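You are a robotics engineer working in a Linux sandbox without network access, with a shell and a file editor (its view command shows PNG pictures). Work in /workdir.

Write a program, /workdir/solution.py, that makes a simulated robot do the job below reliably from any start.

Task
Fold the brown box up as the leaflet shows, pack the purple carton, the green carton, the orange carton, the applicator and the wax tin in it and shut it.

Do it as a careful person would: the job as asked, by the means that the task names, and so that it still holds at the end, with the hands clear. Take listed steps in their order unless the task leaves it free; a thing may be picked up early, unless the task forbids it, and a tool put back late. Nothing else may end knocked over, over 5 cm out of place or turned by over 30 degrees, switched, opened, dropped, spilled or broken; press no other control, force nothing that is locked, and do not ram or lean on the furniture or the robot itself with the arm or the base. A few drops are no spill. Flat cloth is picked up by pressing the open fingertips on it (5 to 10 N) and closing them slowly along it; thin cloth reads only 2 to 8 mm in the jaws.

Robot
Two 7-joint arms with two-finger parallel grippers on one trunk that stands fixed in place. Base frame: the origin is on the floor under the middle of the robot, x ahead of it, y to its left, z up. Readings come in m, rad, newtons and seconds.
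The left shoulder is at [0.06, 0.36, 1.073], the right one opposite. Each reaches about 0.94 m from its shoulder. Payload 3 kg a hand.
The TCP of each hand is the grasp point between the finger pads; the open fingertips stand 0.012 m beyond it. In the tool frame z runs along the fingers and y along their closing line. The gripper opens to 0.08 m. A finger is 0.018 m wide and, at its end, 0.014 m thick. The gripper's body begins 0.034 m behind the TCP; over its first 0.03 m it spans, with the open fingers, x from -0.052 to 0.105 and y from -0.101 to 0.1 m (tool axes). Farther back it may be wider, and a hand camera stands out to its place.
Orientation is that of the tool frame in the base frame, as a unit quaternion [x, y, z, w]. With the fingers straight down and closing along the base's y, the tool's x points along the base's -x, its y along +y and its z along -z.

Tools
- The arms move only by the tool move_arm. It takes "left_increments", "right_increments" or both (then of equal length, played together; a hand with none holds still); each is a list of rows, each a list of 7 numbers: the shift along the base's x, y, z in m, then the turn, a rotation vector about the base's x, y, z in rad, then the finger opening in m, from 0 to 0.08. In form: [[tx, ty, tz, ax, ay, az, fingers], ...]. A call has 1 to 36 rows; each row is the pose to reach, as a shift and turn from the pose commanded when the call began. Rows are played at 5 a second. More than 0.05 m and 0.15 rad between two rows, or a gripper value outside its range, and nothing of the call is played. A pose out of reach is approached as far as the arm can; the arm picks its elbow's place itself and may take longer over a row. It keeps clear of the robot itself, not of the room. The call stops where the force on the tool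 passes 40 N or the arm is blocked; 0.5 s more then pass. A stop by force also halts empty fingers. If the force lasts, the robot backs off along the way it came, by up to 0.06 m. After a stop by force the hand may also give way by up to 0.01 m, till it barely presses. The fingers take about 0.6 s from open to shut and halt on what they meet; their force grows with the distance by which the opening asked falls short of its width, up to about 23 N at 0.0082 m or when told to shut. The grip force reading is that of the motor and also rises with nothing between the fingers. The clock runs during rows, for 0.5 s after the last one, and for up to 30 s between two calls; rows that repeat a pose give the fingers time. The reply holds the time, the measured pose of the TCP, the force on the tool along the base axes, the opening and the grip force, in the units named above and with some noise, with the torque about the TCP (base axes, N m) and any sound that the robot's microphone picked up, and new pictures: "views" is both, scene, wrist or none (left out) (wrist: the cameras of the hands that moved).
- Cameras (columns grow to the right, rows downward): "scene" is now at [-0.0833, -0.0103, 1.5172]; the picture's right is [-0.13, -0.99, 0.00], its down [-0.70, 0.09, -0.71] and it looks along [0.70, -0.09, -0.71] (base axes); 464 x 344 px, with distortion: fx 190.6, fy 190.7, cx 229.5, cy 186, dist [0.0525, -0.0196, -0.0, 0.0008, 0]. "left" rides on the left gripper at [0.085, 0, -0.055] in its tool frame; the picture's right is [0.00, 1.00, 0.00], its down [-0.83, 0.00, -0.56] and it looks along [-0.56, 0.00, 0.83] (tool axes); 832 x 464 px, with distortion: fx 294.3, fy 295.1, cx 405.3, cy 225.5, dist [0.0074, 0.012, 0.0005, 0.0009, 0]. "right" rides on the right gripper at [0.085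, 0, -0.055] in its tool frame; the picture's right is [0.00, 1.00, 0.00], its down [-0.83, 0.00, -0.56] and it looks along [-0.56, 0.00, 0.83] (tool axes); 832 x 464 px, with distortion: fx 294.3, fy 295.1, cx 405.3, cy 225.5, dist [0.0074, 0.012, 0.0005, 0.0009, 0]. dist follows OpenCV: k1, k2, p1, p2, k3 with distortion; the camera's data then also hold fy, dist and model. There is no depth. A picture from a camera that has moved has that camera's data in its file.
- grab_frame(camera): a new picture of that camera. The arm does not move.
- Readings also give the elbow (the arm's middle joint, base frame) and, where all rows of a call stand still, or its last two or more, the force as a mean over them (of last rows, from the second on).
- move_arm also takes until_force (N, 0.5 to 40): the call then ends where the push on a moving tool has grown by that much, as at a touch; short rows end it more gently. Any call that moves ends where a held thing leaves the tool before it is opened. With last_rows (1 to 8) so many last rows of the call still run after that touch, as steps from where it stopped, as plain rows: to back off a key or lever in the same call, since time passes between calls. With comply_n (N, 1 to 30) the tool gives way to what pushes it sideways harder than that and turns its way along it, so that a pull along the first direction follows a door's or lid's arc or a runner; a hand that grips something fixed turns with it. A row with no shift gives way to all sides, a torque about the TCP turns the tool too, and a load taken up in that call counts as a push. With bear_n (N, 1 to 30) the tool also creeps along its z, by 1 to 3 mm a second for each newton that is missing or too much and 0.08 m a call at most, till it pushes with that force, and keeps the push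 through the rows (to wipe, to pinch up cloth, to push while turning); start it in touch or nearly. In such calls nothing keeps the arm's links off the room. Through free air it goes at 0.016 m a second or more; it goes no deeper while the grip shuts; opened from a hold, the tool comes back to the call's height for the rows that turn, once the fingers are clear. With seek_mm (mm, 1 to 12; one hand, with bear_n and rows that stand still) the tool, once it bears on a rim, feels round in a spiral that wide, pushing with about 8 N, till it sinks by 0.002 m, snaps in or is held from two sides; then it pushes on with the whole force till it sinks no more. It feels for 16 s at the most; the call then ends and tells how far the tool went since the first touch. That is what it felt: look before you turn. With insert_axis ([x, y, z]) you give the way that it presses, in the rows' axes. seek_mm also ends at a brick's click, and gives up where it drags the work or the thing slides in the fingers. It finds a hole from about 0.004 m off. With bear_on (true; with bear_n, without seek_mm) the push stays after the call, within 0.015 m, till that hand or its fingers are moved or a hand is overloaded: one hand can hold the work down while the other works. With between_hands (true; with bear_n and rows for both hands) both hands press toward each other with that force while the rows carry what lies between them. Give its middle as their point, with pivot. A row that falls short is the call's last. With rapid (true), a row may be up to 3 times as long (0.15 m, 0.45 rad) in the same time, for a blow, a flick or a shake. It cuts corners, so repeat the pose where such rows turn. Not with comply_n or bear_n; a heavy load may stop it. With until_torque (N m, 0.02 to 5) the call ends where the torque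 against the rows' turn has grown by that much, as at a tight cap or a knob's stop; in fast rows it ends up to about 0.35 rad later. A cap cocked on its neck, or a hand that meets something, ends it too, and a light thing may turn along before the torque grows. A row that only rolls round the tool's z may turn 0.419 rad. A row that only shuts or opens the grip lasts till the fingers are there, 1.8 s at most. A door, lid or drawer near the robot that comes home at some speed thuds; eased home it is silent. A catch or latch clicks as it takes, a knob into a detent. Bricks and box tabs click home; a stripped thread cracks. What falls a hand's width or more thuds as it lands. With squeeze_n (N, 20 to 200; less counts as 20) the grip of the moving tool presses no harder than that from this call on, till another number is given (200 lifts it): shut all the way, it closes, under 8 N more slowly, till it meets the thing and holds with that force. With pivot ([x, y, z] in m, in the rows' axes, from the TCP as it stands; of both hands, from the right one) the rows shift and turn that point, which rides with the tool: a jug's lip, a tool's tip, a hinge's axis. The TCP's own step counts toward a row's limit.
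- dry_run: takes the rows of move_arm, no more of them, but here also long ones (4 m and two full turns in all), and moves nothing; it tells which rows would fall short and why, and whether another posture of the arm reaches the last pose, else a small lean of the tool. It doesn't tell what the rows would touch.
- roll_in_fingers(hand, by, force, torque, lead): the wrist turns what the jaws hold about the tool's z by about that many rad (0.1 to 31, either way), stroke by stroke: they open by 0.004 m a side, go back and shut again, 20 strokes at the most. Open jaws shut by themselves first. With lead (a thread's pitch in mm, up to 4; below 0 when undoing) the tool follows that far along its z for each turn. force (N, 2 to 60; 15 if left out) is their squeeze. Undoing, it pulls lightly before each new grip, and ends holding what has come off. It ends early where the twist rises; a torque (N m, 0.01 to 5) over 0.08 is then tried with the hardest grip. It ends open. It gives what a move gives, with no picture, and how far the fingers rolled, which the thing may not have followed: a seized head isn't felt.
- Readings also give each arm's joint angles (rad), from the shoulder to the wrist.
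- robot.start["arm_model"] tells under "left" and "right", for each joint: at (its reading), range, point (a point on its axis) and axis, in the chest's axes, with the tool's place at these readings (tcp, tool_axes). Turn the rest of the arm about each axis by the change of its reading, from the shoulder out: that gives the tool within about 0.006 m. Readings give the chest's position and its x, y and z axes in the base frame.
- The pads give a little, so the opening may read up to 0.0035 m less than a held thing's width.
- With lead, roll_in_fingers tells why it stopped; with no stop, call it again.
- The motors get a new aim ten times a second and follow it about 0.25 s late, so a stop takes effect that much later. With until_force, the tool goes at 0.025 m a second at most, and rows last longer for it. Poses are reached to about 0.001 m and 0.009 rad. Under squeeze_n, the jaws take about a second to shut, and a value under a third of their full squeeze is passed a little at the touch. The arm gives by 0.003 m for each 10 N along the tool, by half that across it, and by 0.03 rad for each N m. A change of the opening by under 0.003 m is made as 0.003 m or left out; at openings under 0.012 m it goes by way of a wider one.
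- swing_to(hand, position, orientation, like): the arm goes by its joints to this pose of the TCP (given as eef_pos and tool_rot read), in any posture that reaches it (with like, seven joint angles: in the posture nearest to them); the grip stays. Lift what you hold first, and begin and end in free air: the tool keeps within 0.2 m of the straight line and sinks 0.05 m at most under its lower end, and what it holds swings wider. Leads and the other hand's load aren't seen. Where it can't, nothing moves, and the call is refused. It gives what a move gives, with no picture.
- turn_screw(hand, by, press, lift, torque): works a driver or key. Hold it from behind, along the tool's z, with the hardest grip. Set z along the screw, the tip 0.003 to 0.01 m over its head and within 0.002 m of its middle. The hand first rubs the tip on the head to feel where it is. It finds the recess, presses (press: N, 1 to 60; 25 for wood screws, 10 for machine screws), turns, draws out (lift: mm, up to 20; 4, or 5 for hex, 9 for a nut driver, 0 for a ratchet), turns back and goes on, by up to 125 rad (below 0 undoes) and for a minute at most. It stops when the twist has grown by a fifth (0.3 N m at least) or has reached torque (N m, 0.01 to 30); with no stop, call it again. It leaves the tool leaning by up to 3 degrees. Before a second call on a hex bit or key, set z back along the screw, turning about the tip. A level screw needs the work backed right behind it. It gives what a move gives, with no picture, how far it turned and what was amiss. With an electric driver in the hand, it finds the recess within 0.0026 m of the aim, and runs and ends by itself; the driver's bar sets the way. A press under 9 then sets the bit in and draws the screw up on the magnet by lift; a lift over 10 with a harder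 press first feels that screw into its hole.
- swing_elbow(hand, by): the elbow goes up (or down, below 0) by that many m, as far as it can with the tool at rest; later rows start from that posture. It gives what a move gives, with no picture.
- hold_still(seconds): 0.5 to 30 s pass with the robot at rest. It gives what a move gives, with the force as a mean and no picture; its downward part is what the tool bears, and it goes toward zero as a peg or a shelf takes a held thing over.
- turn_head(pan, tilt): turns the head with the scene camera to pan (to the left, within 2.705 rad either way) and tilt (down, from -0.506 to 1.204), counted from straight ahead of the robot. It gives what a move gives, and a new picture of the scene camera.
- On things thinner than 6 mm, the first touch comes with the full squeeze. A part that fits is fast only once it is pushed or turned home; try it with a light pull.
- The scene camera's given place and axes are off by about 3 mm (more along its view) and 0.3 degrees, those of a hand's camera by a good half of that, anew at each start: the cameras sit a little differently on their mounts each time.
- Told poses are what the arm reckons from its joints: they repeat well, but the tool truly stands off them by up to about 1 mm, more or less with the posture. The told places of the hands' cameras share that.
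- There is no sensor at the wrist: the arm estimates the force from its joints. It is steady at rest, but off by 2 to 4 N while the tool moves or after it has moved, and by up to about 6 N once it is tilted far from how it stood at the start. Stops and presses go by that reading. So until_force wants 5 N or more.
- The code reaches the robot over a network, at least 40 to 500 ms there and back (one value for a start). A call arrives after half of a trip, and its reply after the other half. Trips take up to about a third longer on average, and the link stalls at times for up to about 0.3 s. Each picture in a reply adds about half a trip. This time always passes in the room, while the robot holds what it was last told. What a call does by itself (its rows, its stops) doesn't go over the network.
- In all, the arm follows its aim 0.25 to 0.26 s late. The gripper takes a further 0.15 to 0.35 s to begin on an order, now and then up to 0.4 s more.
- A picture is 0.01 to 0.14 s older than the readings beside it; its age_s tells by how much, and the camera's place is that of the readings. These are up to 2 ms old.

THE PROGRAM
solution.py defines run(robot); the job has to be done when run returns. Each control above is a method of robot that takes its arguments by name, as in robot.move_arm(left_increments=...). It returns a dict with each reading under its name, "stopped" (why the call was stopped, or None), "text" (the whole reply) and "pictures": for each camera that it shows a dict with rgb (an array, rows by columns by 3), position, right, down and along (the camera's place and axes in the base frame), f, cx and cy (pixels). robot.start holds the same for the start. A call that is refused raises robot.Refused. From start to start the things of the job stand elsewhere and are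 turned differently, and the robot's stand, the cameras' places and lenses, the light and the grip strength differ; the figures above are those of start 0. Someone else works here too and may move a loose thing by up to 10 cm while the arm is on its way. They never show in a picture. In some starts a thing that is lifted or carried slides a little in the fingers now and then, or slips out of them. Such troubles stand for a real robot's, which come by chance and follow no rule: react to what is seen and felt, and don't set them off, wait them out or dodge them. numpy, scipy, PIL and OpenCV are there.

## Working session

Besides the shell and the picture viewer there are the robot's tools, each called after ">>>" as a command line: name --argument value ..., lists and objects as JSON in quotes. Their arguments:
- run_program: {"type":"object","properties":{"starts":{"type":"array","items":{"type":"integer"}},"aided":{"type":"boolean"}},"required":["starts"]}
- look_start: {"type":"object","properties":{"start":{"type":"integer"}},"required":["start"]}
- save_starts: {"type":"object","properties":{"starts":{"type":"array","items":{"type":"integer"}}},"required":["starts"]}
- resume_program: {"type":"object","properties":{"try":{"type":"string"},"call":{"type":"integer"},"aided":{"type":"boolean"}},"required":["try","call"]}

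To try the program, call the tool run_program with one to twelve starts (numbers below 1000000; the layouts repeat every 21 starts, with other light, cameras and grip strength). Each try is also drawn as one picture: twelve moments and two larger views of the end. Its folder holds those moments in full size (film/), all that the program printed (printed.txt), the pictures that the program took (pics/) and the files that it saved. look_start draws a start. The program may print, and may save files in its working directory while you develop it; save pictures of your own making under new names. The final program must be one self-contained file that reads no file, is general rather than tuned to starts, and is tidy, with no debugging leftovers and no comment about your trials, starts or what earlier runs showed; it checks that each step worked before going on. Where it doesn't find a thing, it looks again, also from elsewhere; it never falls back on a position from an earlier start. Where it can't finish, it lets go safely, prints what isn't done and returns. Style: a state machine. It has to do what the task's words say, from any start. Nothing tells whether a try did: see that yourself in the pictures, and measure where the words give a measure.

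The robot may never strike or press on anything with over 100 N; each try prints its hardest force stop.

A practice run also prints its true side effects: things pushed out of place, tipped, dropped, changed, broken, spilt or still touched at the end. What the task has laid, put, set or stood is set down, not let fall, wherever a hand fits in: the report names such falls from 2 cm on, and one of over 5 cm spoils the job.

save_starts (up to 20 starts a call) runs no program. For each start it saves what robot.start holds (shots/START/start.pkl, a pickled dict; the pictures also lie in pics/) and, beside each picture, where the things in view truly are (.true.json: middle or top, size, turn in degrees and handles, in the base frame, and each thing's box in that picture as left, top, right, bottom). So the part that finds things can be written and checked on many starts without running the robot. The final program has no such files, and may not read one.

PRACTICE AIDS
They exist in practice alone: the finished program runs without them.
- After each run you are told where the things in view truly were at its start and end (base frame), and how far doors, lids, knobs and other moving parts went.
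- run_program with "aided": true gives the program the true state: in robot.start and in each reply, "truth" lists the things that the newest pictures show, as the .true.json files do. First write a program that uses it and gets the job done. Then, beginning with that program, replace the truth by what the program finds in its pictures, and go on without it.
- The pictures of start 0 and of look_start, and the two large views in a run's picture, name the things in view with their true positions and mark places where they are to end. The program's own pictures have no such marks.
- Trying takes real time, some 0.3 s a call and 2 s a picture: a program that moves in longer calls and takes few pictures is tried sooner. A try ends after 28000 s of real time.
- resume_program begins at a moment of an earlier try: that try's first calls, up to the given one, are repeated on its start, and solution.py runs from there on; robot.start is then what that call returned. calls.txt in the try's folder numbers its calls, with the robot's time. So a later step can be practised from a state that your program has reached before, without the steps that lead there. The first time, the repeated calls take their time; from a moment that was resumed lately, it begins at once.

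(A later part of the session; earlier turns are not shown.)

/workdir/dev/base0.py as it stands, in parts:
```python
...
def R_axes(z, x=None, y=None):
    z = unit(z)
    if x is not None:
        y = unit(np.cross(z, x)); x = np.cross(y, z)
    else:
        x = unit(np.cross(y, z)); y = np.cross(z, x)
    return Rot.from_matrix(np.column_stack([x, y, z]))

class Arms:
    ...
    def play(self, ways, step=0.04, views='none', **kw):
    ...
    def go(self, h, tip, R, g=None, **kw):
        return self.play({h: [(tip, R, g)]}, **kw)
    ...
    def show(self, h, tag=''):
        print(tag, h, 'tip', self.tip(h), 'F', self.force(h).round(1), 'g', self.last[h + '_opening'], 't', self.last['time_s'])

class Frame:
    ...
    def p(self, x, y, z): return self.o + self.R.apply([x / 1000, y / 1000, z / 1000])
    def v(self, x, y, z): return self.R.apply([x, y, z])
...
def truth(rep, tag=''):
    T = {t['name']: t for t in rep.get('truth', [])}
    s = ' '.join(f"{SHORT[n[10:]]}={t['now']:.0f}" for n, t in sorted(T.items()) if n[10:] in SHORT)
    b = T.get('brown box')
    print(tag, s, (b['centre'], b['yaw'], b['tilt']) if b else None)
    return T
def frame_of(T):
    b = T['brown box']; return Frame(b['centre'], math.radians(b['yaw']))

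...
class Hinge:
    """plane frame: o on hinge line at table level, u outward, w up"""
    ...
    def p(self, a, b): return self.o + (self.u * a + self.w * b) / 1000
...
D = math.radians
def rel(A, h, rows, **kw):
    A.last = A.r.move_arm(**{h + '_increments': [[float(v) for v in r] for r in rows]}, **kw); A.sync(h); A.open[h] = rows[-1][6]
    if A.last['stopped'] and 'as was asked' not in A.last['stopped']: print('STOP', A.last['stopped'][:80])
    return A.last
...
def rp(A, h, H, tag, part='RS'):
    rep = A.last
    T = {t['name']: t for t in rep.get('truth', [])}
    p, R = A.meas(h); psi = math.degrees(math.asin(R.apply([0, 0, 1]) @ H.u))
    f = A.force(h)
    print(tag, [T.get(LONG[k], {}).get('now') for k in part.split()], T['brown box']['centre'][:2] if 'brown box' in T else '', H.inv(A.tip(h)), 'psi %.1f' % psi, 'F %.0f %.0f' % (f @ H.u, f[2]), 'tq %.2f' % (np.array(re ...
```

>>> run_program --starts '[0]' --aided true

```text
start 0: the program ran to its end; ended at 50 s after 24 calls; force stops 0; side effects: none; picture: runs/016_start0/film.png
truly, at the start (base frame, m): brown box middle [0.702, -0.223, 0.741], turned 176.0 degrees; purple carton middle [0.873, 0.088, 0.757], turned 68.0 degrees; brown box inside top [0.702, -0.224, 0.743], turned 176.0 degrees; green carton middle [0.813, 0.113, 0.753], turned 68.0 degrees; orange carton middle [0.753, 0.137, 0.754], turned 68.0 degrees; applicator middle [0.699, 0.16, 0.755], turned 68.0 degrees; wax tin middle [0.639, 0.184, 0.754], turned 68.0 degrees; brown box right side middle [0.574, -0.214, 0.741], turned to 0.0 degrees (shut 90.0, open 0.0); brown box right front ear middle [0.583, -0.096, 0.741], turned to -0.0 degrees (shut 90.0, open 0.0); brown box right back ear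 middle [0.566, -0.331, 0.741], turned to 0.0 degrees (shut 90.0, open 0.0); brown box front wall middle [0.711, -0.105, 0.741], turned to -0.0 degrees (shut 90.0, open 0.0); brown box back wall middle [0.694, -0.341, 0.741], turned to -0.0 degrees (shut 90.0, open 0.0); blue goods tray middle [0.757, 0.136, 0.744], turned 68.0 degrees; brown box wall top middle [0.713, -0.075, 0.741], turned to -0.0 degrees (shut 90.0, open 0.0); brown box right lid wing middle [0.568, -0.448, 0.741], turned to 0.0 degrees (shut 90.0, open 0.0); brown box inner wall middle [0.715, -0.046, 0.741], turned to -0.0 degrees (shut 90.0, open 0.0)
truly, at the end (base frame, m): brown box middle [0.718, -0.224, 0.741], turned 175.0 degrees; purple carton middle [0.873, 0.088, 0.757], turned 68.0 degrees; brown box inside top [0.718, -0.226, 0.743], turned 175.0 degrees; green carton middle [0.813, 0.113, 0.753], turned 68.0 degrees; orange carton middle [0.753, 0.137, 0.754], turned 68.0 degrees; applicator middle [0.699, 0.16, 0.755], turned 68.0 degrees; wax tin middle [0.639, 0.184, 0.754], turned 68.0 degrees; brown box right side middle [0.594, -0.213, 0.755], turned to 30.1 degrees (shut 90.0, open 0.0); brown box right back ear middle [0.584, -0.33, 0.755], turned to 0.1 degrees (shut 90.0, open 0.0); brown box right front ear middle [0.605, -0.096, 0.755], turned to 0.0 degrees (shut 90.0, open 0.0); brown box back wall middle [0.707, -0.342, 0.742], turned to 0.0 degrees (shut 90.0, open 0.0); brown box front wall middle [0.729, -0.107, 0.742], turned to 0.1 degrees (shut 90.0, open 0.0); brown box wall top middle [0.732, -0.077, 0.742], turned to -0.0 degrees (shut 90.0, open 0.0); brown box inner wall middle [0.734, -0.048, 0.742], turned to -0.0 degrees (shut 90.0, open 0.0); brown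 box left side middle [0.846, -0.236, 0.742], turned to 0.1 degrees (shut 90.0, open 0.0); brown box right lid wing middle [0.579, -0.447, 0.742], turned to 0.0 degrees (shut 90.0, open 0.0)
truly, parts that move: brown box right side turns from 90 (shut) to 0 (open) degrees: 0 at the start, 0 to 64.4 on the way, 30.1 at the end; brown box right front ear turns from 90 (shut) to 0 (open) degrees: -0 at the start, -0 to -0 on the way, 0 at the end; brown box right back ear turns from 90 (shut) to 0 (open) degrees: 0 at the start, 0 to 0.1 on the way, 0.1 at the end; brown box front wall turns from 90 (shut) to 0 (open) degrees: -0 at the start, -0 to 0.2 on the way, 0.1 at the end; brown box back wall turns from 90 (shut) to 0 (open) degrees: -0 at the start, -0 to 0.1 on the way, 0 at the end; brown box wall top turns from 90 (shut) to 0 (open) degrees: -0 at the start, -0 to -0 on the way, -0 at the end; brown box right lid wing turns from 90 (shut) to 0 (open) degrees: 0 at the start, 0 to 0 on the way, 0 at the end; brown box inner wall turns from 90 (shut) to 0 (open) degrees: -0 at the start, -0 to -0 on the way, -0 at the end
 BW=-0 FW=-0 IW=-0 RBE=0 RFE=-0 RW=0 RS=0 WT=-0 ([0.702, -0.223, 0.741], 176.0, 0)
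touch [0.0] [0.702, -0.223] [16.9  3.5] psi -3.5 F 1 3 tq -0.08 0.0799 0.2
slide [-0.0] [0.704, -0.223] [11.6  3.6] psi -3.4 F 2 2 tq 0.11 0.0799 0.2
press [0.0] [0.704, -0.223] [10.7  1.8] psi -1.7 F 7 20 tq -0.05 0.0799 0.0
roll [7.2] [0.708, -0.223] [ 1.6 18.9] psi 22.3 F 1 30 tq 1.11 0.0697 0.0
  short right 0.0151 0.045 
up [7.2] [0.709, -0.224] [ 9.2 77.8] psi 24.9 F -0 2 tq 0.07 0.0799 0.0
touch [7.2] [0.709, -0.224] [17.   3.4] psi -3.3 F -1 3 tq -0.11 0.0799 0.0
slide [7.1] [0.71, -0.224] [11.2  3.6] psi -3.3 F 1 0 tq 0.09 0.0799 0.0
press [7.2] [0.713, -0.224] [9.1 1.7] psi -1.6 F 8 20 tq 0.45 0.0799 0.0
roll [52.1] [0.713, -0.224] [ 0.5 21.9] psi 25.6 F 1 27 tq 1.09 0.0694 0.0
  short right 0.0131 0.044 
up [22.8] [0.715, -0.224] [ 6.7 82.4] psi 28.1 F -1 2 tq -0.11 0.0799 0.0
touch [22.8] [0.715, -0.224] [16.4  3.3] psi -3.3 F 1 3 tq -0.05 0.0799 0.0
slide [22.8] [0.715, -0.224] [11.8  3.6] psi -3.3 F 2 3 tq 0.23 0.0799 0.1
press [22.8] [0.716, -0.224] [10.4  1.8] psi -1.7 F 6 20 tq -0.05 0.0797 0.0
roll [64.4] [0.714, -0.224] [ 1.1 22.9] psi 28.2 F 3 36 tq 1.17 0.067 0.0
  short right 0.0161 0.048 
up [30.1] [0.718, -0.224] [ 7.3 80.2] psi 31.0 F -1 1 tq -0.09 0.0799 0.1
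```

```bash
cd /workdir
cat dev/base0.py > solution.py; cat >> solution.py <<'E'
def run(robot):
    A = Arms(robot); h = 'right'
    B = frame_of(truth(robot.start))
    H = Hinge(B, (101.5, 55, 0), (1, 0, 0), (1, 0, 0))
    RL = R_axes(B.v(0, 0.35, -1), x=B.v(0, -1, 0))
    R = H.R(0)
    A.play({'left': [(B.p(-20, -78, 150), RL, 0), (B.p(-20, -78, 12), RL, 0)], 'right': [(H.p(65, 120), R, 0)]})
    A.go('left', B.p(-20, -78, 5), RL, step=0.002)
    rel(A, 'left', [[0] * 7] * 8, bear_n=15, bear_on=True); A.show('left')
    def C(th, side=1):
        t = D(th)
        if side * (th - 90) < 0: return (H.p(53 * math.cos(t) + side * (1.5 + 9), max(1.5 + 53 * math.sin(t) - 10, 5)), R)
        return (H.p(43 * math.cos(t) + side * (1.5 * math.sin(t) + 9), 1.5 + 43 * math.sin(t) - side * 1.5 * math.cos(t)), R)
    t0 = 25
    for top in (90, 120, 150, 170, 179):
        c = C(t0)
        A.play({h: [(c[0] + H.w * 0.06, R), c]})
        A.play({h: [C(t) for t in np.linspace(t0, top, 18)]}, views='wrist'); rp(A, h, H, top)
        A.play({h: [C(t) for t in np.linspace(top, t0, 10)] + [(c[0] + H.w * 0.06, R)]}, views='wrist'); rp(A, h, H, '  rel')
    for top in (60, 20):
        c = C(125, -1)
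        A.play({h: [(c[0] + H.w * 0.06, R), c]})
        A.play({h: [C(t, -1) for t in np.linspace(125, top, 18)]}, views='wrist'); rp(A, h, H, top)
        A.play({h: [C(t, -1) for t in np.linspace(top, 125, 10)] + [(c[0] + H.w * 0.06, R)]}, views='wrist'); rp(A, h, H, '  rel')
E
```

```text
(no output)
```

>>> resume_program --try "016_start0" --call 24 --aided true

```text
start 0: the program ran to its end; ended at 129 s after 26 calls; force stops 0; side effects: none; picture: runs/017_start0/film.png
truly, at the start (base frame, m): brown box middle [0.702, -0.223, 0.741], turned 176.0 degrees; purple carton middle [0.873, 0.088, 0.757], turned 68.0 degrees; brown box inside top [0.702, -0.224, 0.743], turned 176.0 degrees; green carton middle [0.813, 0.113, 0.753], turned 68.0 degrees; orange carton middle [0.753, 0.137, 0.754], turned 68.0 degrees; applicator middle [0.699, 0.16, 0.755], turned 68.0 degrees; wax tin middle [0.639, 0.184, 0.754], turned 68.0 degrees; brown box right side middle [0.574, -0.214, 0.741], turned to 0.0 degrees (shut 90.0, open 0.0); brown box right front ear middle [0.583, -0.096, 0.741], turned to -0.0 degrees (shut 90.0, open 0.0); brown box right back ear middle [0.566, -0.331, 0.741], turned to 0.0 degrees (shut 90.0, open 0.0); brown box front wall middle [0.711, -0.105, 0.741], turned to -0.0 degrees (shut 90.0, open 0.0); brown box back wall middle [0.694, -0.341, 0.741], turned to -0.0 degrees (shut 90.0, open 0.0); blue goods tray middle [0.757, 0.136, 0.744], turned 68.0 degrees; brown box wall top middle [0.713, -0.075, 0.741], turned to -0.0 degrees (shut 90.0, open 0.0); brown box right lid wing middle [0.568, -0.448, 0.741], turned to 0.0 degrees (shut 90.0, open 0.0); brown box inner wall middle [0.715, -0.046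, 0.741], turned to -0.0 degrees (shut 90.0, open 0.0)
truly, at the end (base frame, m): brown box middle [0.724, -0.225, 0.742], turned 175.0 degrees; purple carton middle [0.873, 0.088, 0.757], turned 68.0 degrees; brown box inside top [0.724, -0.227, 0.743], turned 175.0 degrees; green carton middle [0.813, 0.113, 0.753], turned 68.0 degrees; orange carton middle [0.753, 0.137, 0.754], turned 68.0 degrees; applicator middle [0.699, 0.16, 0.755], turned 68.0 degrees; wax tin middle [0.639, 0.184, 0.754], turned 68.0 degrees; brown box front wall middle [0.735, -0.107, 0.742], turned to 0.1 degrees (shut 90.0, open 0.0); brown box wall top middle [0.738, -0.078, 0.742], turned to -0.0 degrees (shut 90.0, open 0.0); brown box right side middle [0.598, -0.213, 0.752], turned to 22.6 degrees (shut 90.0, open 0.0); brown box right back ear middle [0.588, -0.33, 0.752], turned to 0.1 degrees (shut 90.0, open 0.0); brown box inner wall middle [0.741, -0.048, 0.742], turned to -0.0 degrees (shut 90.0, open 0.0); brown box back wall middle [0.713, -0.343, 0.741], turned to -0.0 degrees (shut 90.0, open 0.0); brown box right front ear middle [0.61, -0.096, 0.752], turned to 0.0 degrees (shut 90.0, open 0.0); brown box left front ear middle [0.862, -0.12, 0.742], turned to 0.0 degrees (shut 90.0, open 0.0); brown box left side middle [0.852, -0.237, 0.742], turned to 0.1 degrees (shut 90.0, open 0.0)
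truly, parts that move: brown box right side turns from 90 (shut) to 0 (open) degrees: 0 at the start, 0 to 64.4 on the way, 22.6 at the end; brown box right front ear turns from 90 (shut) to 0 (open) degrees: -0 at the start, -0 to -0 on the way, 0 at the end; brown box right back ear turns from 90 (shut) to 0 (open) degrees: 0 at the start, 0 to 0.1 on the way, 0.1 at the end; brown box front wall turns from 90 (shut) to 0 (open) degrees: -0 at the start, -0 to 0.2 on the way, 0.1 at the end; brown box back wall turns from 90 (shut) to 0 (open) degrees: -0 at the start, -0 to 0.1 on the way, -0 at the end; brown box wall top turns from 90 (shut) to 0 (open) degrees: -0 at the start, -0 to -0 on the way, -0 at the end; brown box right lid wing turns from 90 (shut) to 0 (open) degrees: 0 at the start, 0 to 0 on the way, 0 at the end; brown box inner wall turns from 90 (shut) to 0 (open) degrees: -0 at the start, -0 to -0 on the way, -0 at the end
 BW=0 FW=0 IW=-0 LS=0 RBE=0 RFE=0 RW=0 RS=30 WT=-0 ([0.718, -0.224, 0.741], 175.0, 0)
  short left 0.1435 0.046 
  short left 0.087 0.024 
 left tip [ 0.7358 -0.1395  0.8247] F [ 0.4 -0.6 -0.2] g 0.0 t 63.8
90 [30.0] [0.725, -0.225] [10.3 44.8] psi 0.3 F 0 1 tq -0.10 0.0 15.0
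  rel [29.4] [0.725, -0.225] [58.8 74.1] psi 0.2 F 1 0 tq -0.08 0.0 15.6
120 [29.4] [0.725, -0.225] [-11.4  40.1] psi 0.3 F 3 2 tq 0.24 0.0 15.7
  rel [29.4] [0.725, -0.225] [58.5 73.9] psi 0.2 F 1 0 tq -0.01 0.0 16.0
150 [29.4] [0.725, -0.225] [-27.6  25. ] psi 0.3 F -0 1 tq -0.11 0.0 15.5
  rel [28.1] [0.725, -0.225] [58.9 73.6] psi 0.2 F 1 1 tq 0.05 0.0 15.4
170 [28.1] [0.725, -0.225] [-33.6  11. ] psi 0.3 F 0 1 tq -0.08 0.0 15.8
  rel [28.1] [0.725, -0.225] [58.4 73.6] psi 0.2 F 2 2 tq 0.06 0.0 15.9
179 [28.1] [0.725, -0.225] [-34.3   4.1] psi 0.3 F 1 2 tq 0.03 0.0 15.3
  rel [28.1] [0.725, -0.225] [58.2 74.5] psi 0.2 F 1 2 tq -0.07 0.0 15.4
60 [28.1] [0.725, -0.225] [10.9 39.5] psi 0.2 F 1 2 tq -0.03 0.0 15.9
  rel [28.1] [0.725, -0.225] [-40.3  94.6] psi 0.3 F 0 2 tq -0.12 0.0 15.5
20 [18.8] [0.724, -0.225] [30.5 18.7] psi 0.2 F 0 4 tq 0.05 0.0 15.3
  rel [22.6] [0.724, -0.225] [-40.5  94.9] psi 0.3 F 0 2 tq 0.00 0.0 15.6
```

```bash
cd /workdir
cat > dev/base1.py <<'E'
import json, math, pickle
import numpy as np
from scipy.spatial.transform import Rotation as Rot
np.set_printoptions(precision=4, suppress=True, linewidth=160)
HANDS = ('left', 'right')
TIP = 0.012
UP = np.array([0, 0, 1.0])
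D = math.radians
SHOULDER = {'left': np.array([0.06, 0.36, 1.073]), 'right': np.array([0.06, -0.36, 1.073])}
def sind(a): return math.sin(D(a))
def cosd(a): return math.cos(D(a))
def unit(v):
    v = np.asarray(v, float); return v / np.linalg.norm(v)
def R_axes(z, x=None, y=None):
    z = unit(z)
    if x is not None:
        y = unit(np.cross(z, x)); x = np.cross(y, z)
    else:
        x = unit(np.cross(y, z)); y = np.cross(z, x)
    return Rot.from_matrix(np.column_stack([x, y, z]))
def stretch(h, tip, R):
    z = R.apply([0, 0, 1]); d = tip - 0.219 * z - SHOULDER[h]
    a = d @ z
    return math.hypot(a, np.linalg.norm(d - a * z) - 0.088)
def extra(rep):
    t = rep['text'].split('head pan')[1].split('\n', 1)
    return t[1][:200] if len(t) > 1 else ''
def yaw_of(h, R):
    """hand's turn about the vertical, unwrapped to the wrist's range"""
    x = R.apply([-1, 0, 0]); z = R.apply([0, 0, 1])
    ax = np.cross(z, -UP); s = np.linalg.norm(ax)
    if s > 1e-6: x = Rot.from_rotvec(ax / s * math.atan2(s, -z[2])).apply(x)
    a = math.atan2(x[1], x[0]); mid = -1.45 if h == 'left' else 1.3
    return mid + (a - mid + math.pi) % (2 * math.pi) - math.pi

class Arms:
    def __init__(self, robot):
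        self.r = robot
        self.last = robot.start
        self.pose = {}
        self.open = {h: float(np.clip(robot.start[h + '_opening'], 0, 0.08)) for h in HANDS}
        for h in HANDS: self.sync(h)
    def meas(self, h):
        return np.array(self.last[h + '_eef_pos']), Rot.from_quat(self.last[h + '_tool_rot'])
    def tip(self, h):
        p, R = self.meas(h); return p + R.apply([0, 0, TIP])
    def aim(self, h):
        p, R = self.pose[h]; return p + R.apply([0, 0, TIP]), R
    def force(self, h):
        return np.array(self.last[h + '_force'])
    def sync(self, h):
        self.pose[h] = self.meas(h)
    def dense(self, h, way, step, turn=0.13):
        t0, R0 = self.aim(h); g = self.open[h]
        out = []
        for w in way:
            t, R = np.array(w[0], float), w[1]
            if len(w) > 2 and w[2] is not None: g = w[2]
            if stretch(h, t, R) > 0.712: print('  far', h, t, round(stretch(h, t, R), 3))
            y0, y1 = yaw_of(h, R0), yaw_of(h, R)
            L0, L1 = R0 * Rot.from_euler('z', y0), R * Rot.from_euler('z', y1)
            rv = (L1 * L0.inv()).as_rotvec()
            n = max(1, int(math.ceil(max(np.linalg.norm(t - t0) / step, (np.linalg.norm(rv) + abs(y1 - y0)) / turn) - 1e-6)))
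            for i in range(1, n + 1):
                Ri = Rot.from_rotvec(rv * i / n) * L0 * Rot.from_euler('z', -(y0 + (y1 - y0) * i / n))
                out.append((t0 + (t - t0) * i / n - Ri.apply([0, 0, TIP]), Ri, g))
            t0, R0 = t, R
        return out
    def play(self, ways, step=0.04, views='none', **kw):
        P = {h: self.dense(h, w, step) for h, w in ways.items()}
        n = max(len(d) for d in P.values())
        for h in P: P[h] += [P[h][-1]] * (n - len(P[h]))
        k = 0
        while k < n:
            m = k + 1
            while m < min(n, k + 36) and all((P[h][m][1] * self.pose[h][1].inv()).magnitude() < 2.8 for h in P): m += 1
            args = {}
            for h, d in P.items():
                p0, R0 = self.pose[h]
                args[h + '_increments'] = [[float(v) for v in (*(p - p0), *(R * R0.inv()).as_rotvec(), g)] for p, R, g in d[k:m]]
            rep = self.last = self.r.move_arm(**args, views=views if m == n else 'none', **kw)
            for h, d in P.items():
                p, R, g = d[m - 1]
                self.pose[h] = (p, R); self.open[h] = g
                if rep['stopped'] or 'bear_n' in kw: self.sync(h)
                else:
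                    pm, Rm = self.meas(h)
                    e = np.linalg.norm(p - pm); a = (R * Rm.inv()).magnitude()
                    if e > 0.004 + 0.0006 * np.linalg.norm(self.force(h)) or a > 0.06:
                        print('  short', h, round(e, 4), round(a, 3), extra(rep)); self.sync(h)
            if rep['stopped']:
                if 'as much as was asked' not in rep['stopped']: print('  STOP', rep['stopped'][:150])
                return rep
            k = m
        return rep
    def go(self, h, tip, R, g=None, **kw):
        return self.play({h: [(tip, R, g)]}, **kw)
    def shift(self, h, d, g=None, **kw):
        t, R = self.aim(h)
        return self.go(h, t + np.array(d), R, g, **kw)
    def rel(self, h, rows, **kw):
        self.last = self.r.move_arm(**{h + '_increments': [[float(v) for v in r] for r in rows]}, **kw); self.sync(h); self.open[h] = rows[-1][6]
        if self.last['stopped'] and 'as was asked' not in self.last['stopped']: print('  STOP', self.last['stopped'][:150])
        return self.last
    def over(self, h, tip, R, z=0.88):
        """waypoints up, across and down"""
        t, R0 = self.aim(h); z = max(z, tip[2])
        way = [([t[0], t[1], z], R0)] if t[2] < z - 0.005 else []
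        return way + [([tip[0], tip[1], max(z, tip[2])], R), (tip, R)]
    def travel(self, h, tip, R, g=None, z=0.88, **kw):
        way = self.over(h, tip, R, z)
        way[-2] = (*way[-2], g)
        return self.play({h: way}, **kw)

class Frame:
    def __init__(self, c, yaw):
        self.o = np.array([c[0], c[1], 0.74]); self.R = Rot.from_euler('z', yaw); self.yaw = yaw
    def p(self, x, y, z): return self.o + self.R.apply([x / 1000, y / 1000, z / 1000])
    def v(self, x, y, z): return self.R.apply([x, y, z])
    def inv(self, p): return (self.R.inv().apply(np.array(p) - self.o) * 1000).round(1)
class Hinge:
    def __init__(self, B, o, u, xdir):
        self.o = B.p(*o); self.u = B.v(*u); self.w = UP; self.xdir = B.v(*xdir)
    def p(self, a, b): return self.o + (self.u * a + self.w * b) / 1000
    def R(self, psi): return R_axes(sind(psi) * self.u - cosd(psi) * self.w, x=self.xdir)
    def inv(self, p): return (np.array([(p - self.o) @ self.u, (p - self.o) @ self.w]) * 1000).round(1)
    def pose(self, pa, pb, psi, g, gcmd=None):
        k = g / 2 + 14
        return (self.p(pa + k * cosd(psi), pb + k * sind(psi)), self.R(psi), (g if gcmd is None else gcmd) / 1000)

SHORT = {'right side': 'RS', 'left side': 'LS', 'right front ear': 'RFE', 'right back ear': 'RBE', 'left front ear': 'LFE', 'left back ear': 'LBE', 'front wall': 'FW', 'wall top': 'WT', 'inner wall': 'IW', 'back wall': 'BW', 'lid': 'LID', 'lid flap': 'FL', 'right lid wing': 'RW', 'left lid wing': 'LW'}
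ANG = {}
def truth(rep, tag=None, only=None):
    T = {t['name']: t for t in rep.get('truth', [])}
    now = {SHORT[n[10:]]: t['now'] for n, t in sorted(T.items()) if n[10:] in SHORT}
    ANG.update(now)
    b = T.get('brown box')
    if tag is not None:
        print(tag, ' '.join(f'{k}={v:.0f}' for k, v in now.items() if (abs(v) > 1.5 if only is None else k in only.split())), (b['centre'], b['yaw'], b['tilt']) if b else None)
    return T
def frame_of(T):
    b = T['brown box']
    ax = [t for n, t in T.items() if n in ('brown box right side', 'brown box left side')]
    return Frame(b['centre'], math.radians(b['yaw']))

class Job:
    def __init__(self, robot):
        self.r = robot; self.A = Arms(robot)
        T = truth(robot.start)
        self.B = frame_of(T) if 'brown box' in T else None
    def see(self, tag=None, only=None, cam='scene'):
        rep = self.r.grab_frame(camera=cam)
        T = truth(rep, tag, only)
        if 'brown box' in T: self.B = frame_of(T)
        return T
    def seen(self, tag=None, only=None):
        T = truth(self.A.last, tag, only)
        if 'brown box' in T: self.B = frame_of(T)
        return T
    def press(self, h, tip, R, g, n, z=0.88, keep=True):
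        A = self.A
        A.travel(h, tip + UP * 0.008, R, g, z=z)
        A.go(h, tip + UP * 0.0005, R, step=0.002)
        A.rel(h, [[0, 0, 0, 0, 0, 0, g]] * 7, bear_n=n, **({'bear_on': True} if keep else {}))
    def drag(self, G, at=(0, 20), h='right'):
        A, B = self.A, self.B
        self.press(h, B.p(*at, 3), R_axes(-UP, x=B.v(1, 0, 0)), 0.08, 10, keep=False)
        t = G.p(*at, 0); t[2] = A.tip(h)[2]
        A.go(h, t, R_axes(-UP, x=G.v(1, 0, 0)), step=0.008, bear_n=10)
        A.shift(h, UP * 0.12, views='wrist'); self.seen('drag')
    def pinch_lift(self, H, L, free=False, h='right', top=29):
        A = self.A
        a = 76 - L; psi = -6 if free else -3.5
        hi = H.pose(-a - 14, 10, psi, 80)
        A.travel(h, *hi)
        if free: A.play({h: [H.pose(-a - 14, 6.5, psi, 80)]}, step=0.002)
        else: A.play({h: [H.pose(-a - 14, 2, psi, 80)]}, step=0.001, until_force=5)
        A.shift(h, -H.u * 0.0055 + UP * 0.0005, step=0.002)
        ax = np.cross(H.u, H.w)
        def piv(k):
            p, R = A.meas(h); e = R.apply([0, 1, 0]); e *= np.sign(e @ H.u)
            return [float(v) for v in R.apply([0, 0, TIP]) + k * e * (A.last[h + '_opening'] / 2 + 0.012)]
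        if free: A.rel(h, [[0, 0, 0, 0, 0, 0, 0.08]] * 8, bear_n=20)
        else: A.rel(h, [[0, 0, 0, *(ax * D(t)), 0.08] for t in (1, 2, 2.5, 2.5, 2.5, 2.5)], bear_n=20, pivot=piv(1))
        g = A.last[h + '_opening'] - 0.006
        seq = [2] + list(range(5, top + (5 if free else 1), 4))
        A.rel(h, [[0, 0, 0, 0, 0, 0, g]] * 3 + [[0, 0, 0, *(ax * D(t)), g - (0.004 if t > 12 else 0)] for t in seq], bear_n=20, pivot=piv(-1))
        t, R = A.aim(h)
        A.play({h: [(t + UP * 0.004, R), (t + UP * 0.008, R, 0.08), (t + UP * 0.02 + H.u * 0.012, R), (t + UP * 0.08 + H.u * 0.012, R)]}, views='wrist'); self.seen('lift')
    def push_over(self, H, L, t0, top, h='right', half=9):
        A = self.A; R = H.R(0)
        def C(th):
            if th < 90: return (H.p(L * cosd(th) + 1.5 + half, max(1.5 + L * sind(th) - 10, 3)), R)
            return (H.p((L - 10) * cosd(th) + 1.5 * sind(th) + half, 1.5 + (L - 10) * sind(th) - 1.5 * cosd(th)), R)
        c = C(t0)[0] + H.u * 0.004
        A.travel(h, c, R, 0.0)
        A.play({h: [C(t) for t in np.linspace(t0, top, 20)]}, views='wrist'); self.seen(f'over {top} {A.force(h)}')
        A.play({h: [C(t) for t in np.linspace(top, 75, 8)] + [(C(75)[0] + UP * 0.06, R)]}, views='wrist'); self.seen('  rel')
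E
cat dev/base1.py > solution.py; cat >> solution.py <<'E'
def run(robot):
    J = Job(robot); A = J.A
    J.drag(Frame((0.635, -0.20), math.pi))
    J.pinch_lift(Hinge(J.B, (101.5, 0, 0), (1, 0, 0), (0, 1, 0)), 53, free=True)
    J.pinch_lift(Hinge(J.B, (-101.5, 0, 0), (-1, 0, 0), (0, 1, 0)), 53)
    B = J.B
    J.press('left', B.p(0, -185, 4.5), R_axes(B.v(0, 0.15, -1), x=B.v(0, -1, 0)), 0.08, 18)
    for top in (120, 150, 176):
        J.push_over(Hinge(J.B, (101.5, 40, 0), (1, 0, 0), (1, 0, 0)), 53, ANG['RS'] - 3, top)
    J.push_over(Hinge(J.B, (-101.5, 40, 0), (-1, 0, 0), (1, 0, 0)), 53, ANG['LS'] - 3, 170)
E
```

```text
(no output)
```

>>> run_program --starts '[0]' --aided true

```text
start 0: the program ran to its end; ended at 90 s after 32 calls; force stops 3, the hardest at 48 N; side effects: care box inner is still touched; picture: runs/018_start0/film.png
truly, at the start (base frame, m): brown box middle [0.702, -0.223, 0.741], turned 176.0 degrees; purple carton middle [0.873, 0.088, 0.757], turned 68.0 degrees; brown box inside top [0.702, -0.224, 0.743], turned 176.0 degrees; green carton middle [0.813, 0.113, 0.753], turned 68.0 degrees; orange carton middle [0.753, 0.137, 0.754], turned 68.0 degrees; applicator middle [0.699, 0.16, 0.755], turned 68.0 degrees; wax tin middle [0.639, 0.184, 0.754], turned 68.0 degrees; brown box right side middle [0.574, -0.214, 0.741], turned to 0.0 degrees (shut 90.0, open 0.0); brown box right front ear middle [0.583, -0.096, 0.741], turned to -0.0 degrees (shut 90.0, open 0.0); brown box right back ear middle [0.566, -0.331, 0.741], turned to 0.0 degrees (shut 90.0, open 0.0); brown box front wall middle [0.711, -0.105, 0.741], turned to -0.0 degrees (shut 90.0, open 0.0); brown box back wall middle [0.694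, -0.341, 0.741], turned to -0.0 degrees (shut 90.0, open 0.0); blue goods tray middle [0.757, 0.136, 0.744], turned 68.0 degrees; brown box wall top middle [0.713, -0.075, 0.741], turned to -0.0 degrees (shut 90.0, open 0.0); brown box right lid wing middle [0.568, -0.448, 0.741], turned to 0.0 degrees (shut 90.0, open 0.0); brown box inner wall middle [0.715, -0.046, 0.741], turned to -0.0 degrees (shut 90.0, open 0.0)
truly, at the end (base frame, m): brown box middle [0.741, -0.198, 0.742], turned -168.0 degrees; purple carton middle [0.873, 0.088, 0.757], turned 68.0 degrees; brown box inside top [0.741, -0.2, 0.743], turned -168.0 degrees; green carton middle [0.813, 0.113, 0.753], turned 68.0 degrees; orange carton middle [0.753, 0.137, 0.754], turned 68.0 degrees; applicator middle [0.699, 0.16, 0.755], turned 68.0 degrees; wax tin middle [0.639, 0.184, 0.754], turned 68.0 degrees; brown box inner wall middle [0.703, -0.025, 0.741], turned to 0.0 degrees (shut 90.0, open 0.0); brown box wall top middle [0.709, -0.053, 0.742], turned to -0.0 degrees (shut 90.0, open 0.0); brown box front wall middle [0.716, -0.082, 0.742], turned to 0.0 degrees (shut 90.0, open 0.0); brown box left side middle [0.866, -0.171, 0.742], turned to 0.1 degrees (shut 90.0, open 0.0); brown box left back ear middle [0.891, -0.286, 0.742], turned to 0.3 degrees (shut 90.0, open 0.0); brown box right front ear middle [0.61, -0.106, 0.767], turned to -0.8 degrees (shut 90.0, open 0.0); brown box back wall middle [0.766, -0.314, 0.742], turned to -0.0 degrees (shut 90.0, open 0.0); brown box left front ear middle [0.841, -0.056, 0.742], turned to 1.0 degrees (shut 90.0, open 0.0); blue goods tray middle [0.757, 0.136, 0.744], turned 68.0 degrees
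truly, parts that move: brown box right side turns from 90 (shut) to 0 (open) degrees: 0 at the start, 0 to 138 on the way, 138 at the end; brown box right front ear turns from 90 (shut) to 0 (open) degrees: -0 at the start, -5.4 to -0 on the way, -0.8 at the end; brown box right back ear turns from 90 (shut) to 0 (open) degrees: 0 at the start, -5.6 to 0.1 on the way, -5.6 at the end; brown box front wall turns from 90 (shut) to 0 (open) degrees: -0 at the start, -0.3 to 0.2 on the way, 0 at the end; brown box back wall turns from 90 (shut) to 0 (open) degrees: -0 at the start, -0.2 to 0.1 on the way, -0 at the end; brown box wall top turns from 90 (shut) to 0 (open) degrees: -0 at the start, -0.2 to 0.1 on the way, -0 at the end; brown box right lid wing turns from 90 (shut) to 0 (open) degrees: 0 at the start, 0 to 0.1 on the way, 0.1 at the end; brown box inner wall turns from 90 (shut) to 0 (open) degrees: -0 at the start, -0 to 0.2 on the way, 0 at the end
  short right 0.0057 0.006 
drag  ([0.671, -0.212, 0.742], 177.0, 0)
  short right 0.013 0.044 
lift RS=20 ([0.67, -0.212, 0.741], 178.0, 0)
  STOP stopped in row 9 (right hand): the force on the tool passed its limit at 40 N (the readings are from after the stop); the commanded pose is now the me
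lift  ([0.67, -0.212, 0.741], 178.0, 0)
over 120 [-5.1  0.   4.3] RS=84 ([0.693, -0.209, 0.741], -177.0, 0)
  rel RS=42 ([0.693, -0.209, 0.742], -177.0, 0)
over 150 [-6.8 -1.9  5.3] RS=100 ([0.719, -0.201, 0.741], -169.0, 0)
  rel RS=52 ([0.719, -0.201, 0.742], -169.0, 0)
  STOP stopped in row 20 (right hand): the force on the tool passed its limit at 48 N (the readings are from after the stop); the commanded pose is now the m
over 176 [-2.3 -3.5  9.9] RBE=-4 RFE=-4 RS=138 ([0.732, -0.197, 0.741], -167.0, 0)
  STOP stopped in row 3 (right hand): the force on the tool passed its limit at 47 N (the readings are from after the stop); the commanded pose is now the me
  rel RBE=-6 RFE=-5 RS=138 ([0.737, -0.198, 0.741], -167.0, 0)
  far right [ 0.9106 -0.199   0.88  ] 0.778
  far right [ 0.9106 -0.199   0.743 ] 0.786
  short right 0.1462 0.012 stops so far: 3, the hardest at 48 N
  far right [ 0.9067 -0.1999  0.743 ] 0.782
  far right [ 0.9065 -0.1999  0.743 ] 0.781
  far right [ 0.9049 -0.2003  0.7455] 0.779
  far right [ 0.9022 -0.2009  0.7534] 0.776
  far right [ 0.8982 -0.2018  0.7608] 0.771
  far right [ 0.8931 -0.203   0.7674] 0.765
  far right [ 0.8871 -0.2044  0.7731] 0.758
  far right [ 0.8803 -0.206   0.7778] 0.751
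  far right [ 0.8729 -0.2077  0.7813] 0.743
  far right [ 0.865  -0.2095  0.7835] 0.734
  far right [ 0.8568 -0.2114  0.7845] 0.726
  far right [ 0.8499 -0.213   0.7843] 0.719
  far right [ 0.8433 -0.2145  0.7832] 0.712
  short right 0.1294 0.012 stops so far: 3, the hardest at 48 N
over 170 [-2.1 -0.7  1.8]  ([0.741, -0.198, 0.742], -168.0, 0)
  far right [ 0.8463 -0.2138  0.7839] 0.715
  far right [ 0.8564 -0.2115  0.7845] 0.725
  far right [ 0.8685 -0.2087  0.7827] 0.738
  far right [ 0.8685 -0.2087  0.8427] 0.735
  short right 0.0621 0.004 stops so far: 3, the hardest at 48 N
  rel  ([0.741, -0.198, 0.742], -168.0, 0)
```

```bash
cd /workdir
cat > dev/fold1.py <<'E'

def jaw(L, d, th, psi):
    """opening at which the outer pad touches the panel"""
    r = np.linspace(0, L, 107)
    qa = r * cosd(th) + 1.5 * sind(th) + d; qb = r * sind(th) - 1.5 * cosd(th) - 1.5
    e = qa * cosd(psi) + qb * sind(psi); n = -qa * sind(psi) + qb * cosd(psi)
    ok = (n > -1.5) & (n < 18)
    return (e[ok].max() if ok.any() else e[-1]) - 9
def max_roll(g):
    w = 103 - g / 2 - 9
    return math.degrees(math.acos(4 / math.hypot(46, w)) - math.atan2(w, 46))
def foot(H, d, psi, g, z=3):
    k = g / 2 + 9
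    return H.p(-d + k * cosd(psi), z + k * sind(psi)), H.R(psi)
def rows_from(ref, poses):
    t0, R0 = ref; p0 = t0 - R0.apply([0, 0, TIP])
    return [[*(t - R.apply([0, 0, TIP]) - p0), *(R * R0.inv()).as_rotvec(), g / 1000] for t, R, g in poses]
def dbg(J, h, H, tag, part):
    A = J.A; rep = A.last; T = truth(rep)
    p, R = A.meas(h); psi = math.degrees(math.asin(R.apply([0, 0, 1]) @ H.u)); f = A.force(h)
    mv = round(1000 * (np.array(T['brown box']['centre']) - J.B.o) @ H.u) if 'brown box' in T else None
    print(' ', tag, part, T.get('brown box ' + {v: k for k, v in SHORT.items()}[part], {}).get('now'), 'mv', mv, H.inv(A.tip(h)), 'psi %.0f F %.0f %.0f g %.1f gf %.0f' % (psi, f @ H.u, f[2], 1000 * rep[h + '_opening'], rep[h + '_gripper_force']))
def fold_pass(J, H, L, s, top, part, h='right', n=22, split=2):
    A = J.A
    ta, tb = L * cosd(s) + 1.5, L * sind(s) - 1.5
    for psi0 in range(2, 26):
        d = (84 - sind(psi0) * tb) / cosd(psi0) - ta
        if -(ta + d) * sind(psi0) + tb * cosd(psi0) < 16: break
    t, R = foot(H, d, psi0, 80)
    back = -R.apply([0, 0, 1])
    A.play({h: A.over(h, t + back * 0.035, R) + [(t + back * 0.006, R, 0.08)]})
    A.go(h, t + UP * 0.0005, R, step=0.002)
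    A.rel(h, [[0, 0, 0, 0, 0, 0, 0.08]] * 7, bear_n=n)
    poses = []; gq = 80; psi = psi0
    for th in np.linspace(s, top, int((top - s) / 5) + 1)[1:]:
        ta, tb = L * cosd(th) + 1.5 * sind(th) + d, L * sind(th) - 1.5 * cosd(th) - 1.5
        hook = math.degrees(math.atan2(tb, ta) - math.asin(min(1, 16 / math.hypot(ta, tb))))
        if th > 110: hook = math.degrees(math.atan2((L - 12) * sind(th) - 1.5 * cosd(th) - 1.5, (L - 12) * cosd(th) + 1.5 * sind(th) + d))
        psi = float(np.clip(min(hook, max_roll(gq - 3)), psi - 4, psi + 4))
        g = jaw(L, d, th, psi)
        if g - 2 < gq - 3: gq = max(g - 2, 12)
        poses.append((*foot(H, d, psi, gq + 2), gq))
    ref = foot(H, d, psi0, 80)
    print('pass', s, top, 'd %.0f psi0 %d' % (d, psi0), 'end psi %.0f g %.0f' % (psi, gq))
    for idx in np.array_split(np.arange(len(poses)), split):
        ch = [poses[i] for i in idx]
        A.rel(h, rows_from(ref, ch), views='wrist'); ref = ch[-1][:2]
        dbg(J, h, H, int(idx[-1]), part)
        if A.last['stopped']: break
    t, R = A.aim(h); e = R.apply([0, 1, 0]); e *= np.sign(e @ H.u); g0 = A.last[h + '_opening']
    way = [(t + UP * 0.008, R)] + [(t + UP * 0.012 + e * (g - g0) / 2 * 0.7, R, g) for g in np.linspace(g0, 0.08, 6)[1:]]
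    A.play({h: way + [(way[-1][0] + UP * 0.03, R), (way[-1][0] + UP * 0.08, H.R(0))]}, views='wrist'); A.sync(h); J.seen('  rel')
E
cat dev/base1.py dev/fold1.py > solution.py; cat >> solution.py <<'E'
def run(robot):
    J = Job(robot); A = J.A; h = 'right'
    for g, n, step, dx in ((0.08, 20, 0.004, -0.02), (0.0, 12, 0.004, -0.02)):
        B = J.B; R = R_axes(-UP, x=B.v(1, 0, 0))
        J.press(h, B.p(0, 50, 3), R, g, n, keep=False)
        t0 = A.tip(h); A.shift(h, [dx, 0, 0], step=step, bear_n=n); print(A.tip(h) - t0, A.force(h))
        A.shift(h, UP * 0.1, views='wrist'); A.sync(h); J.seen('drag')
    for part, sg in (('RS', 1), ('LS', -1)):
        hinge = lambda: Hinge(J.B, (sg * 101.5, 0, 0), (sg, 0, 0), (0, 1, 0))
        J.pinch_lift(hinge(), 53, free=sg > 0, top=25); A.sync(h)
        if ANG[part] < 3: continue
        fold_pass(J, hinge(), 53, ANG[part], 118, part, split=3)
        fold_pass(J, hinge(), 53, ANG[part], 150, part, split=3)
E
```

```text
(no output)
```

>>> run_program --starts '[0]' --aided true

```text
start 0: the program ran to its end; ended at 50 s after 22 calls; force stops 3, the hardest at 40 N; side effects: none; picture: runs/019_start0/film.png
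truly, at the start (base frame, m): brown box middle [0.702, -0.223, 0.741], turned 176.0 degrees; purple carton middle [0.873, 0.088, 0.757], turned 68.0 degrees; brown box inside top [0.702, -0.224, 0.743], turned 176.0 degrees; green carton middle [0.813, 0.113, 0.753], turned 68.0 degrees; orange carton middle [0.753, 0.137, 0.754], turned 68.0 degrees; applicator middle [0.699, 0.16, 0.755], turned 68.0 degrees; wax tin middle [0.639, 0.184, 0.754], turned 68.0 degrees; brown box right side middle [0.574, -0.214, 0.741], turned to 0.0 degrees (shut 90.0, open 0.0); brown box right front ear middle [0.583, -0.096, 0.741], turned to -0.0 degrees (shut 90.0, open 0.0); brown box right back ear middle [0.566, -0.331, 0.741], turned to 0.0 degrees (shut 90.0, open 0.0); brown box front wall middle [0.711, -0.105, 0.741], turned to -0.0 degrees (shut 90.0, open 0.0); brown box back wall middle [0.694, -0.341, 0.741], turned to -0.0 degrees (shut 90.0, open 0.0); blue goods tray middle [0.757, 0.136, 0.744], turned 68.0 degrees; brown box wall top middle [0.713, -0.075, 0.741], turned to -0.0 degrees (shut 90.0, open 0.0); brown box right lid wing middle [0.568, -0.448, 0.741], turned to 0.0 degrees (shut 90.0, open 0.0); brown box inner wall middle [0.715, -0.046, 0.741], turned to -0.0 degrees (shut 90.0, open 0.0)
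truly, at the end (base frame, m): brown box middle [0.682, -0.223, 0.741], turned 176.0 degrees; purple carton middle [0.873, 0.088, 0.757], turned 68.0 degrees; brown box inside top [0.682, -0.225, 0.743], turned 176.0 degrees; green carton middle [0.813, 0.113, 0.753], turned 68.0 degrees; orange carton middle [0.753, 0.137, 0.754], turned 68.0 degrees; applicator middle [0.699, 0.16, 0.755], turned 68.0 degrees; wax tin middle [0.639, 0.184, 0.754], turned 68.0 degrees; brown box left side middle [0.81, -0.232, 0.742], turned to 0.1 degrees (shut 90.0, open 0.0); brown box left front ear middle [0.818, -0.115, 0.742], turned to 0.0 degrees (shut 90.0, open 0.0); brown box left back ear middle [0.801, -0.35, 0.742], turned to 0.4 degrees (shut 90.0, open 0.0); brown box front wall middle [0.69, -0.105, 0.742], turned to 0.0 degrees (shut 90.0, open 0.0); brown box back wall middle [0.673, -0.341, 0.741], turned to 0.0 degrees (shut 90.0, open 0.0); brown box wall top middle [0.692, -0.075, 0.742], turned to 0.0 degrees (shut 90.0, open 0.0); box leaflet middle [1.016, -0.321, 0.873], turned -90.0 degrees; brown box inner wall middle [0.694, -0.046, 0.742], turned to 0.0 degrees (shut 90.0, open 0.0); brown box left lid wing middle [0.782, -0.466, 0.742], turned to 0.0 degrees (shut 90.0, open 0.0)
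truly, parts that move: brown box right side turns from 90 (shut) to 0 (open) degrees: 0 at the start, 0 to 0.7 on the way, 0.7 at the end; brown box right front ear turns from 90 (shut) to 0 (open) degrees: -0 at the start, -0 to -0 on the way, 0 at the end; brown box right back ear turns from 90 (shut) to 0 (open) degrees: 0 at the start, 0 to 0.2 on the way, 0.2 at the end; brown box front wall turns from 90 (shut) to 0 (open) degrees: -0 at the start, -0 to 0.2 on the way, 0 at the end; brown box back wall turns from 90 (shut) to 0 (open) degrees: -0 at the start, -0 to 0.1 on the way, 0 at the end; brown box wall top turns from 90 (shut) to 0 (open) degrees: -0 at the start, -0 to -0 on the way, 0 at the end; brown box right lid wing turns from 90 (shut) to 0 (open) degrees: 0 at the start, 0 to 0 on the way, 0 at the end; brown box inner wall turns from 90 (shut) to 0 (open) degrees: -0 at the start, -0 to -0 on the way, 0 at the end
[-0.0145  0.0002  0.0002] [ 7.8  0.  18.7]
  short right 0.0139 0.014 
drag  ([0.688, -0.222, 0.742], 176.0, 0)
[-0.0163 -0.0003  0.    ] [ 4.6  0.6 11.4]
  short right 0.0094 0.008 
drag  ([0.672, -0.222, 0.741], 176.0, 0)
  STOP stopped in row 3 (right hand): the force on the tool passed its limit at 40 N (the readings are from after the stop); the commanded pose is now the me
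  STOP stopped in row 7 (right hand): the force on the tool passed its limit at 40 N (the readings are from after the stop); the commanded pose is now the me
lift  ([0.68, -0.223, 0.741], 176.0, 0)
  STOP stopped in row 9 (right hand): the force on the tool passed its limit at 40 N (the readings are from after the stop); the commanded pose is now the me
lift  ([0.682, -0.223, 0.741], 176.0, 0)
```

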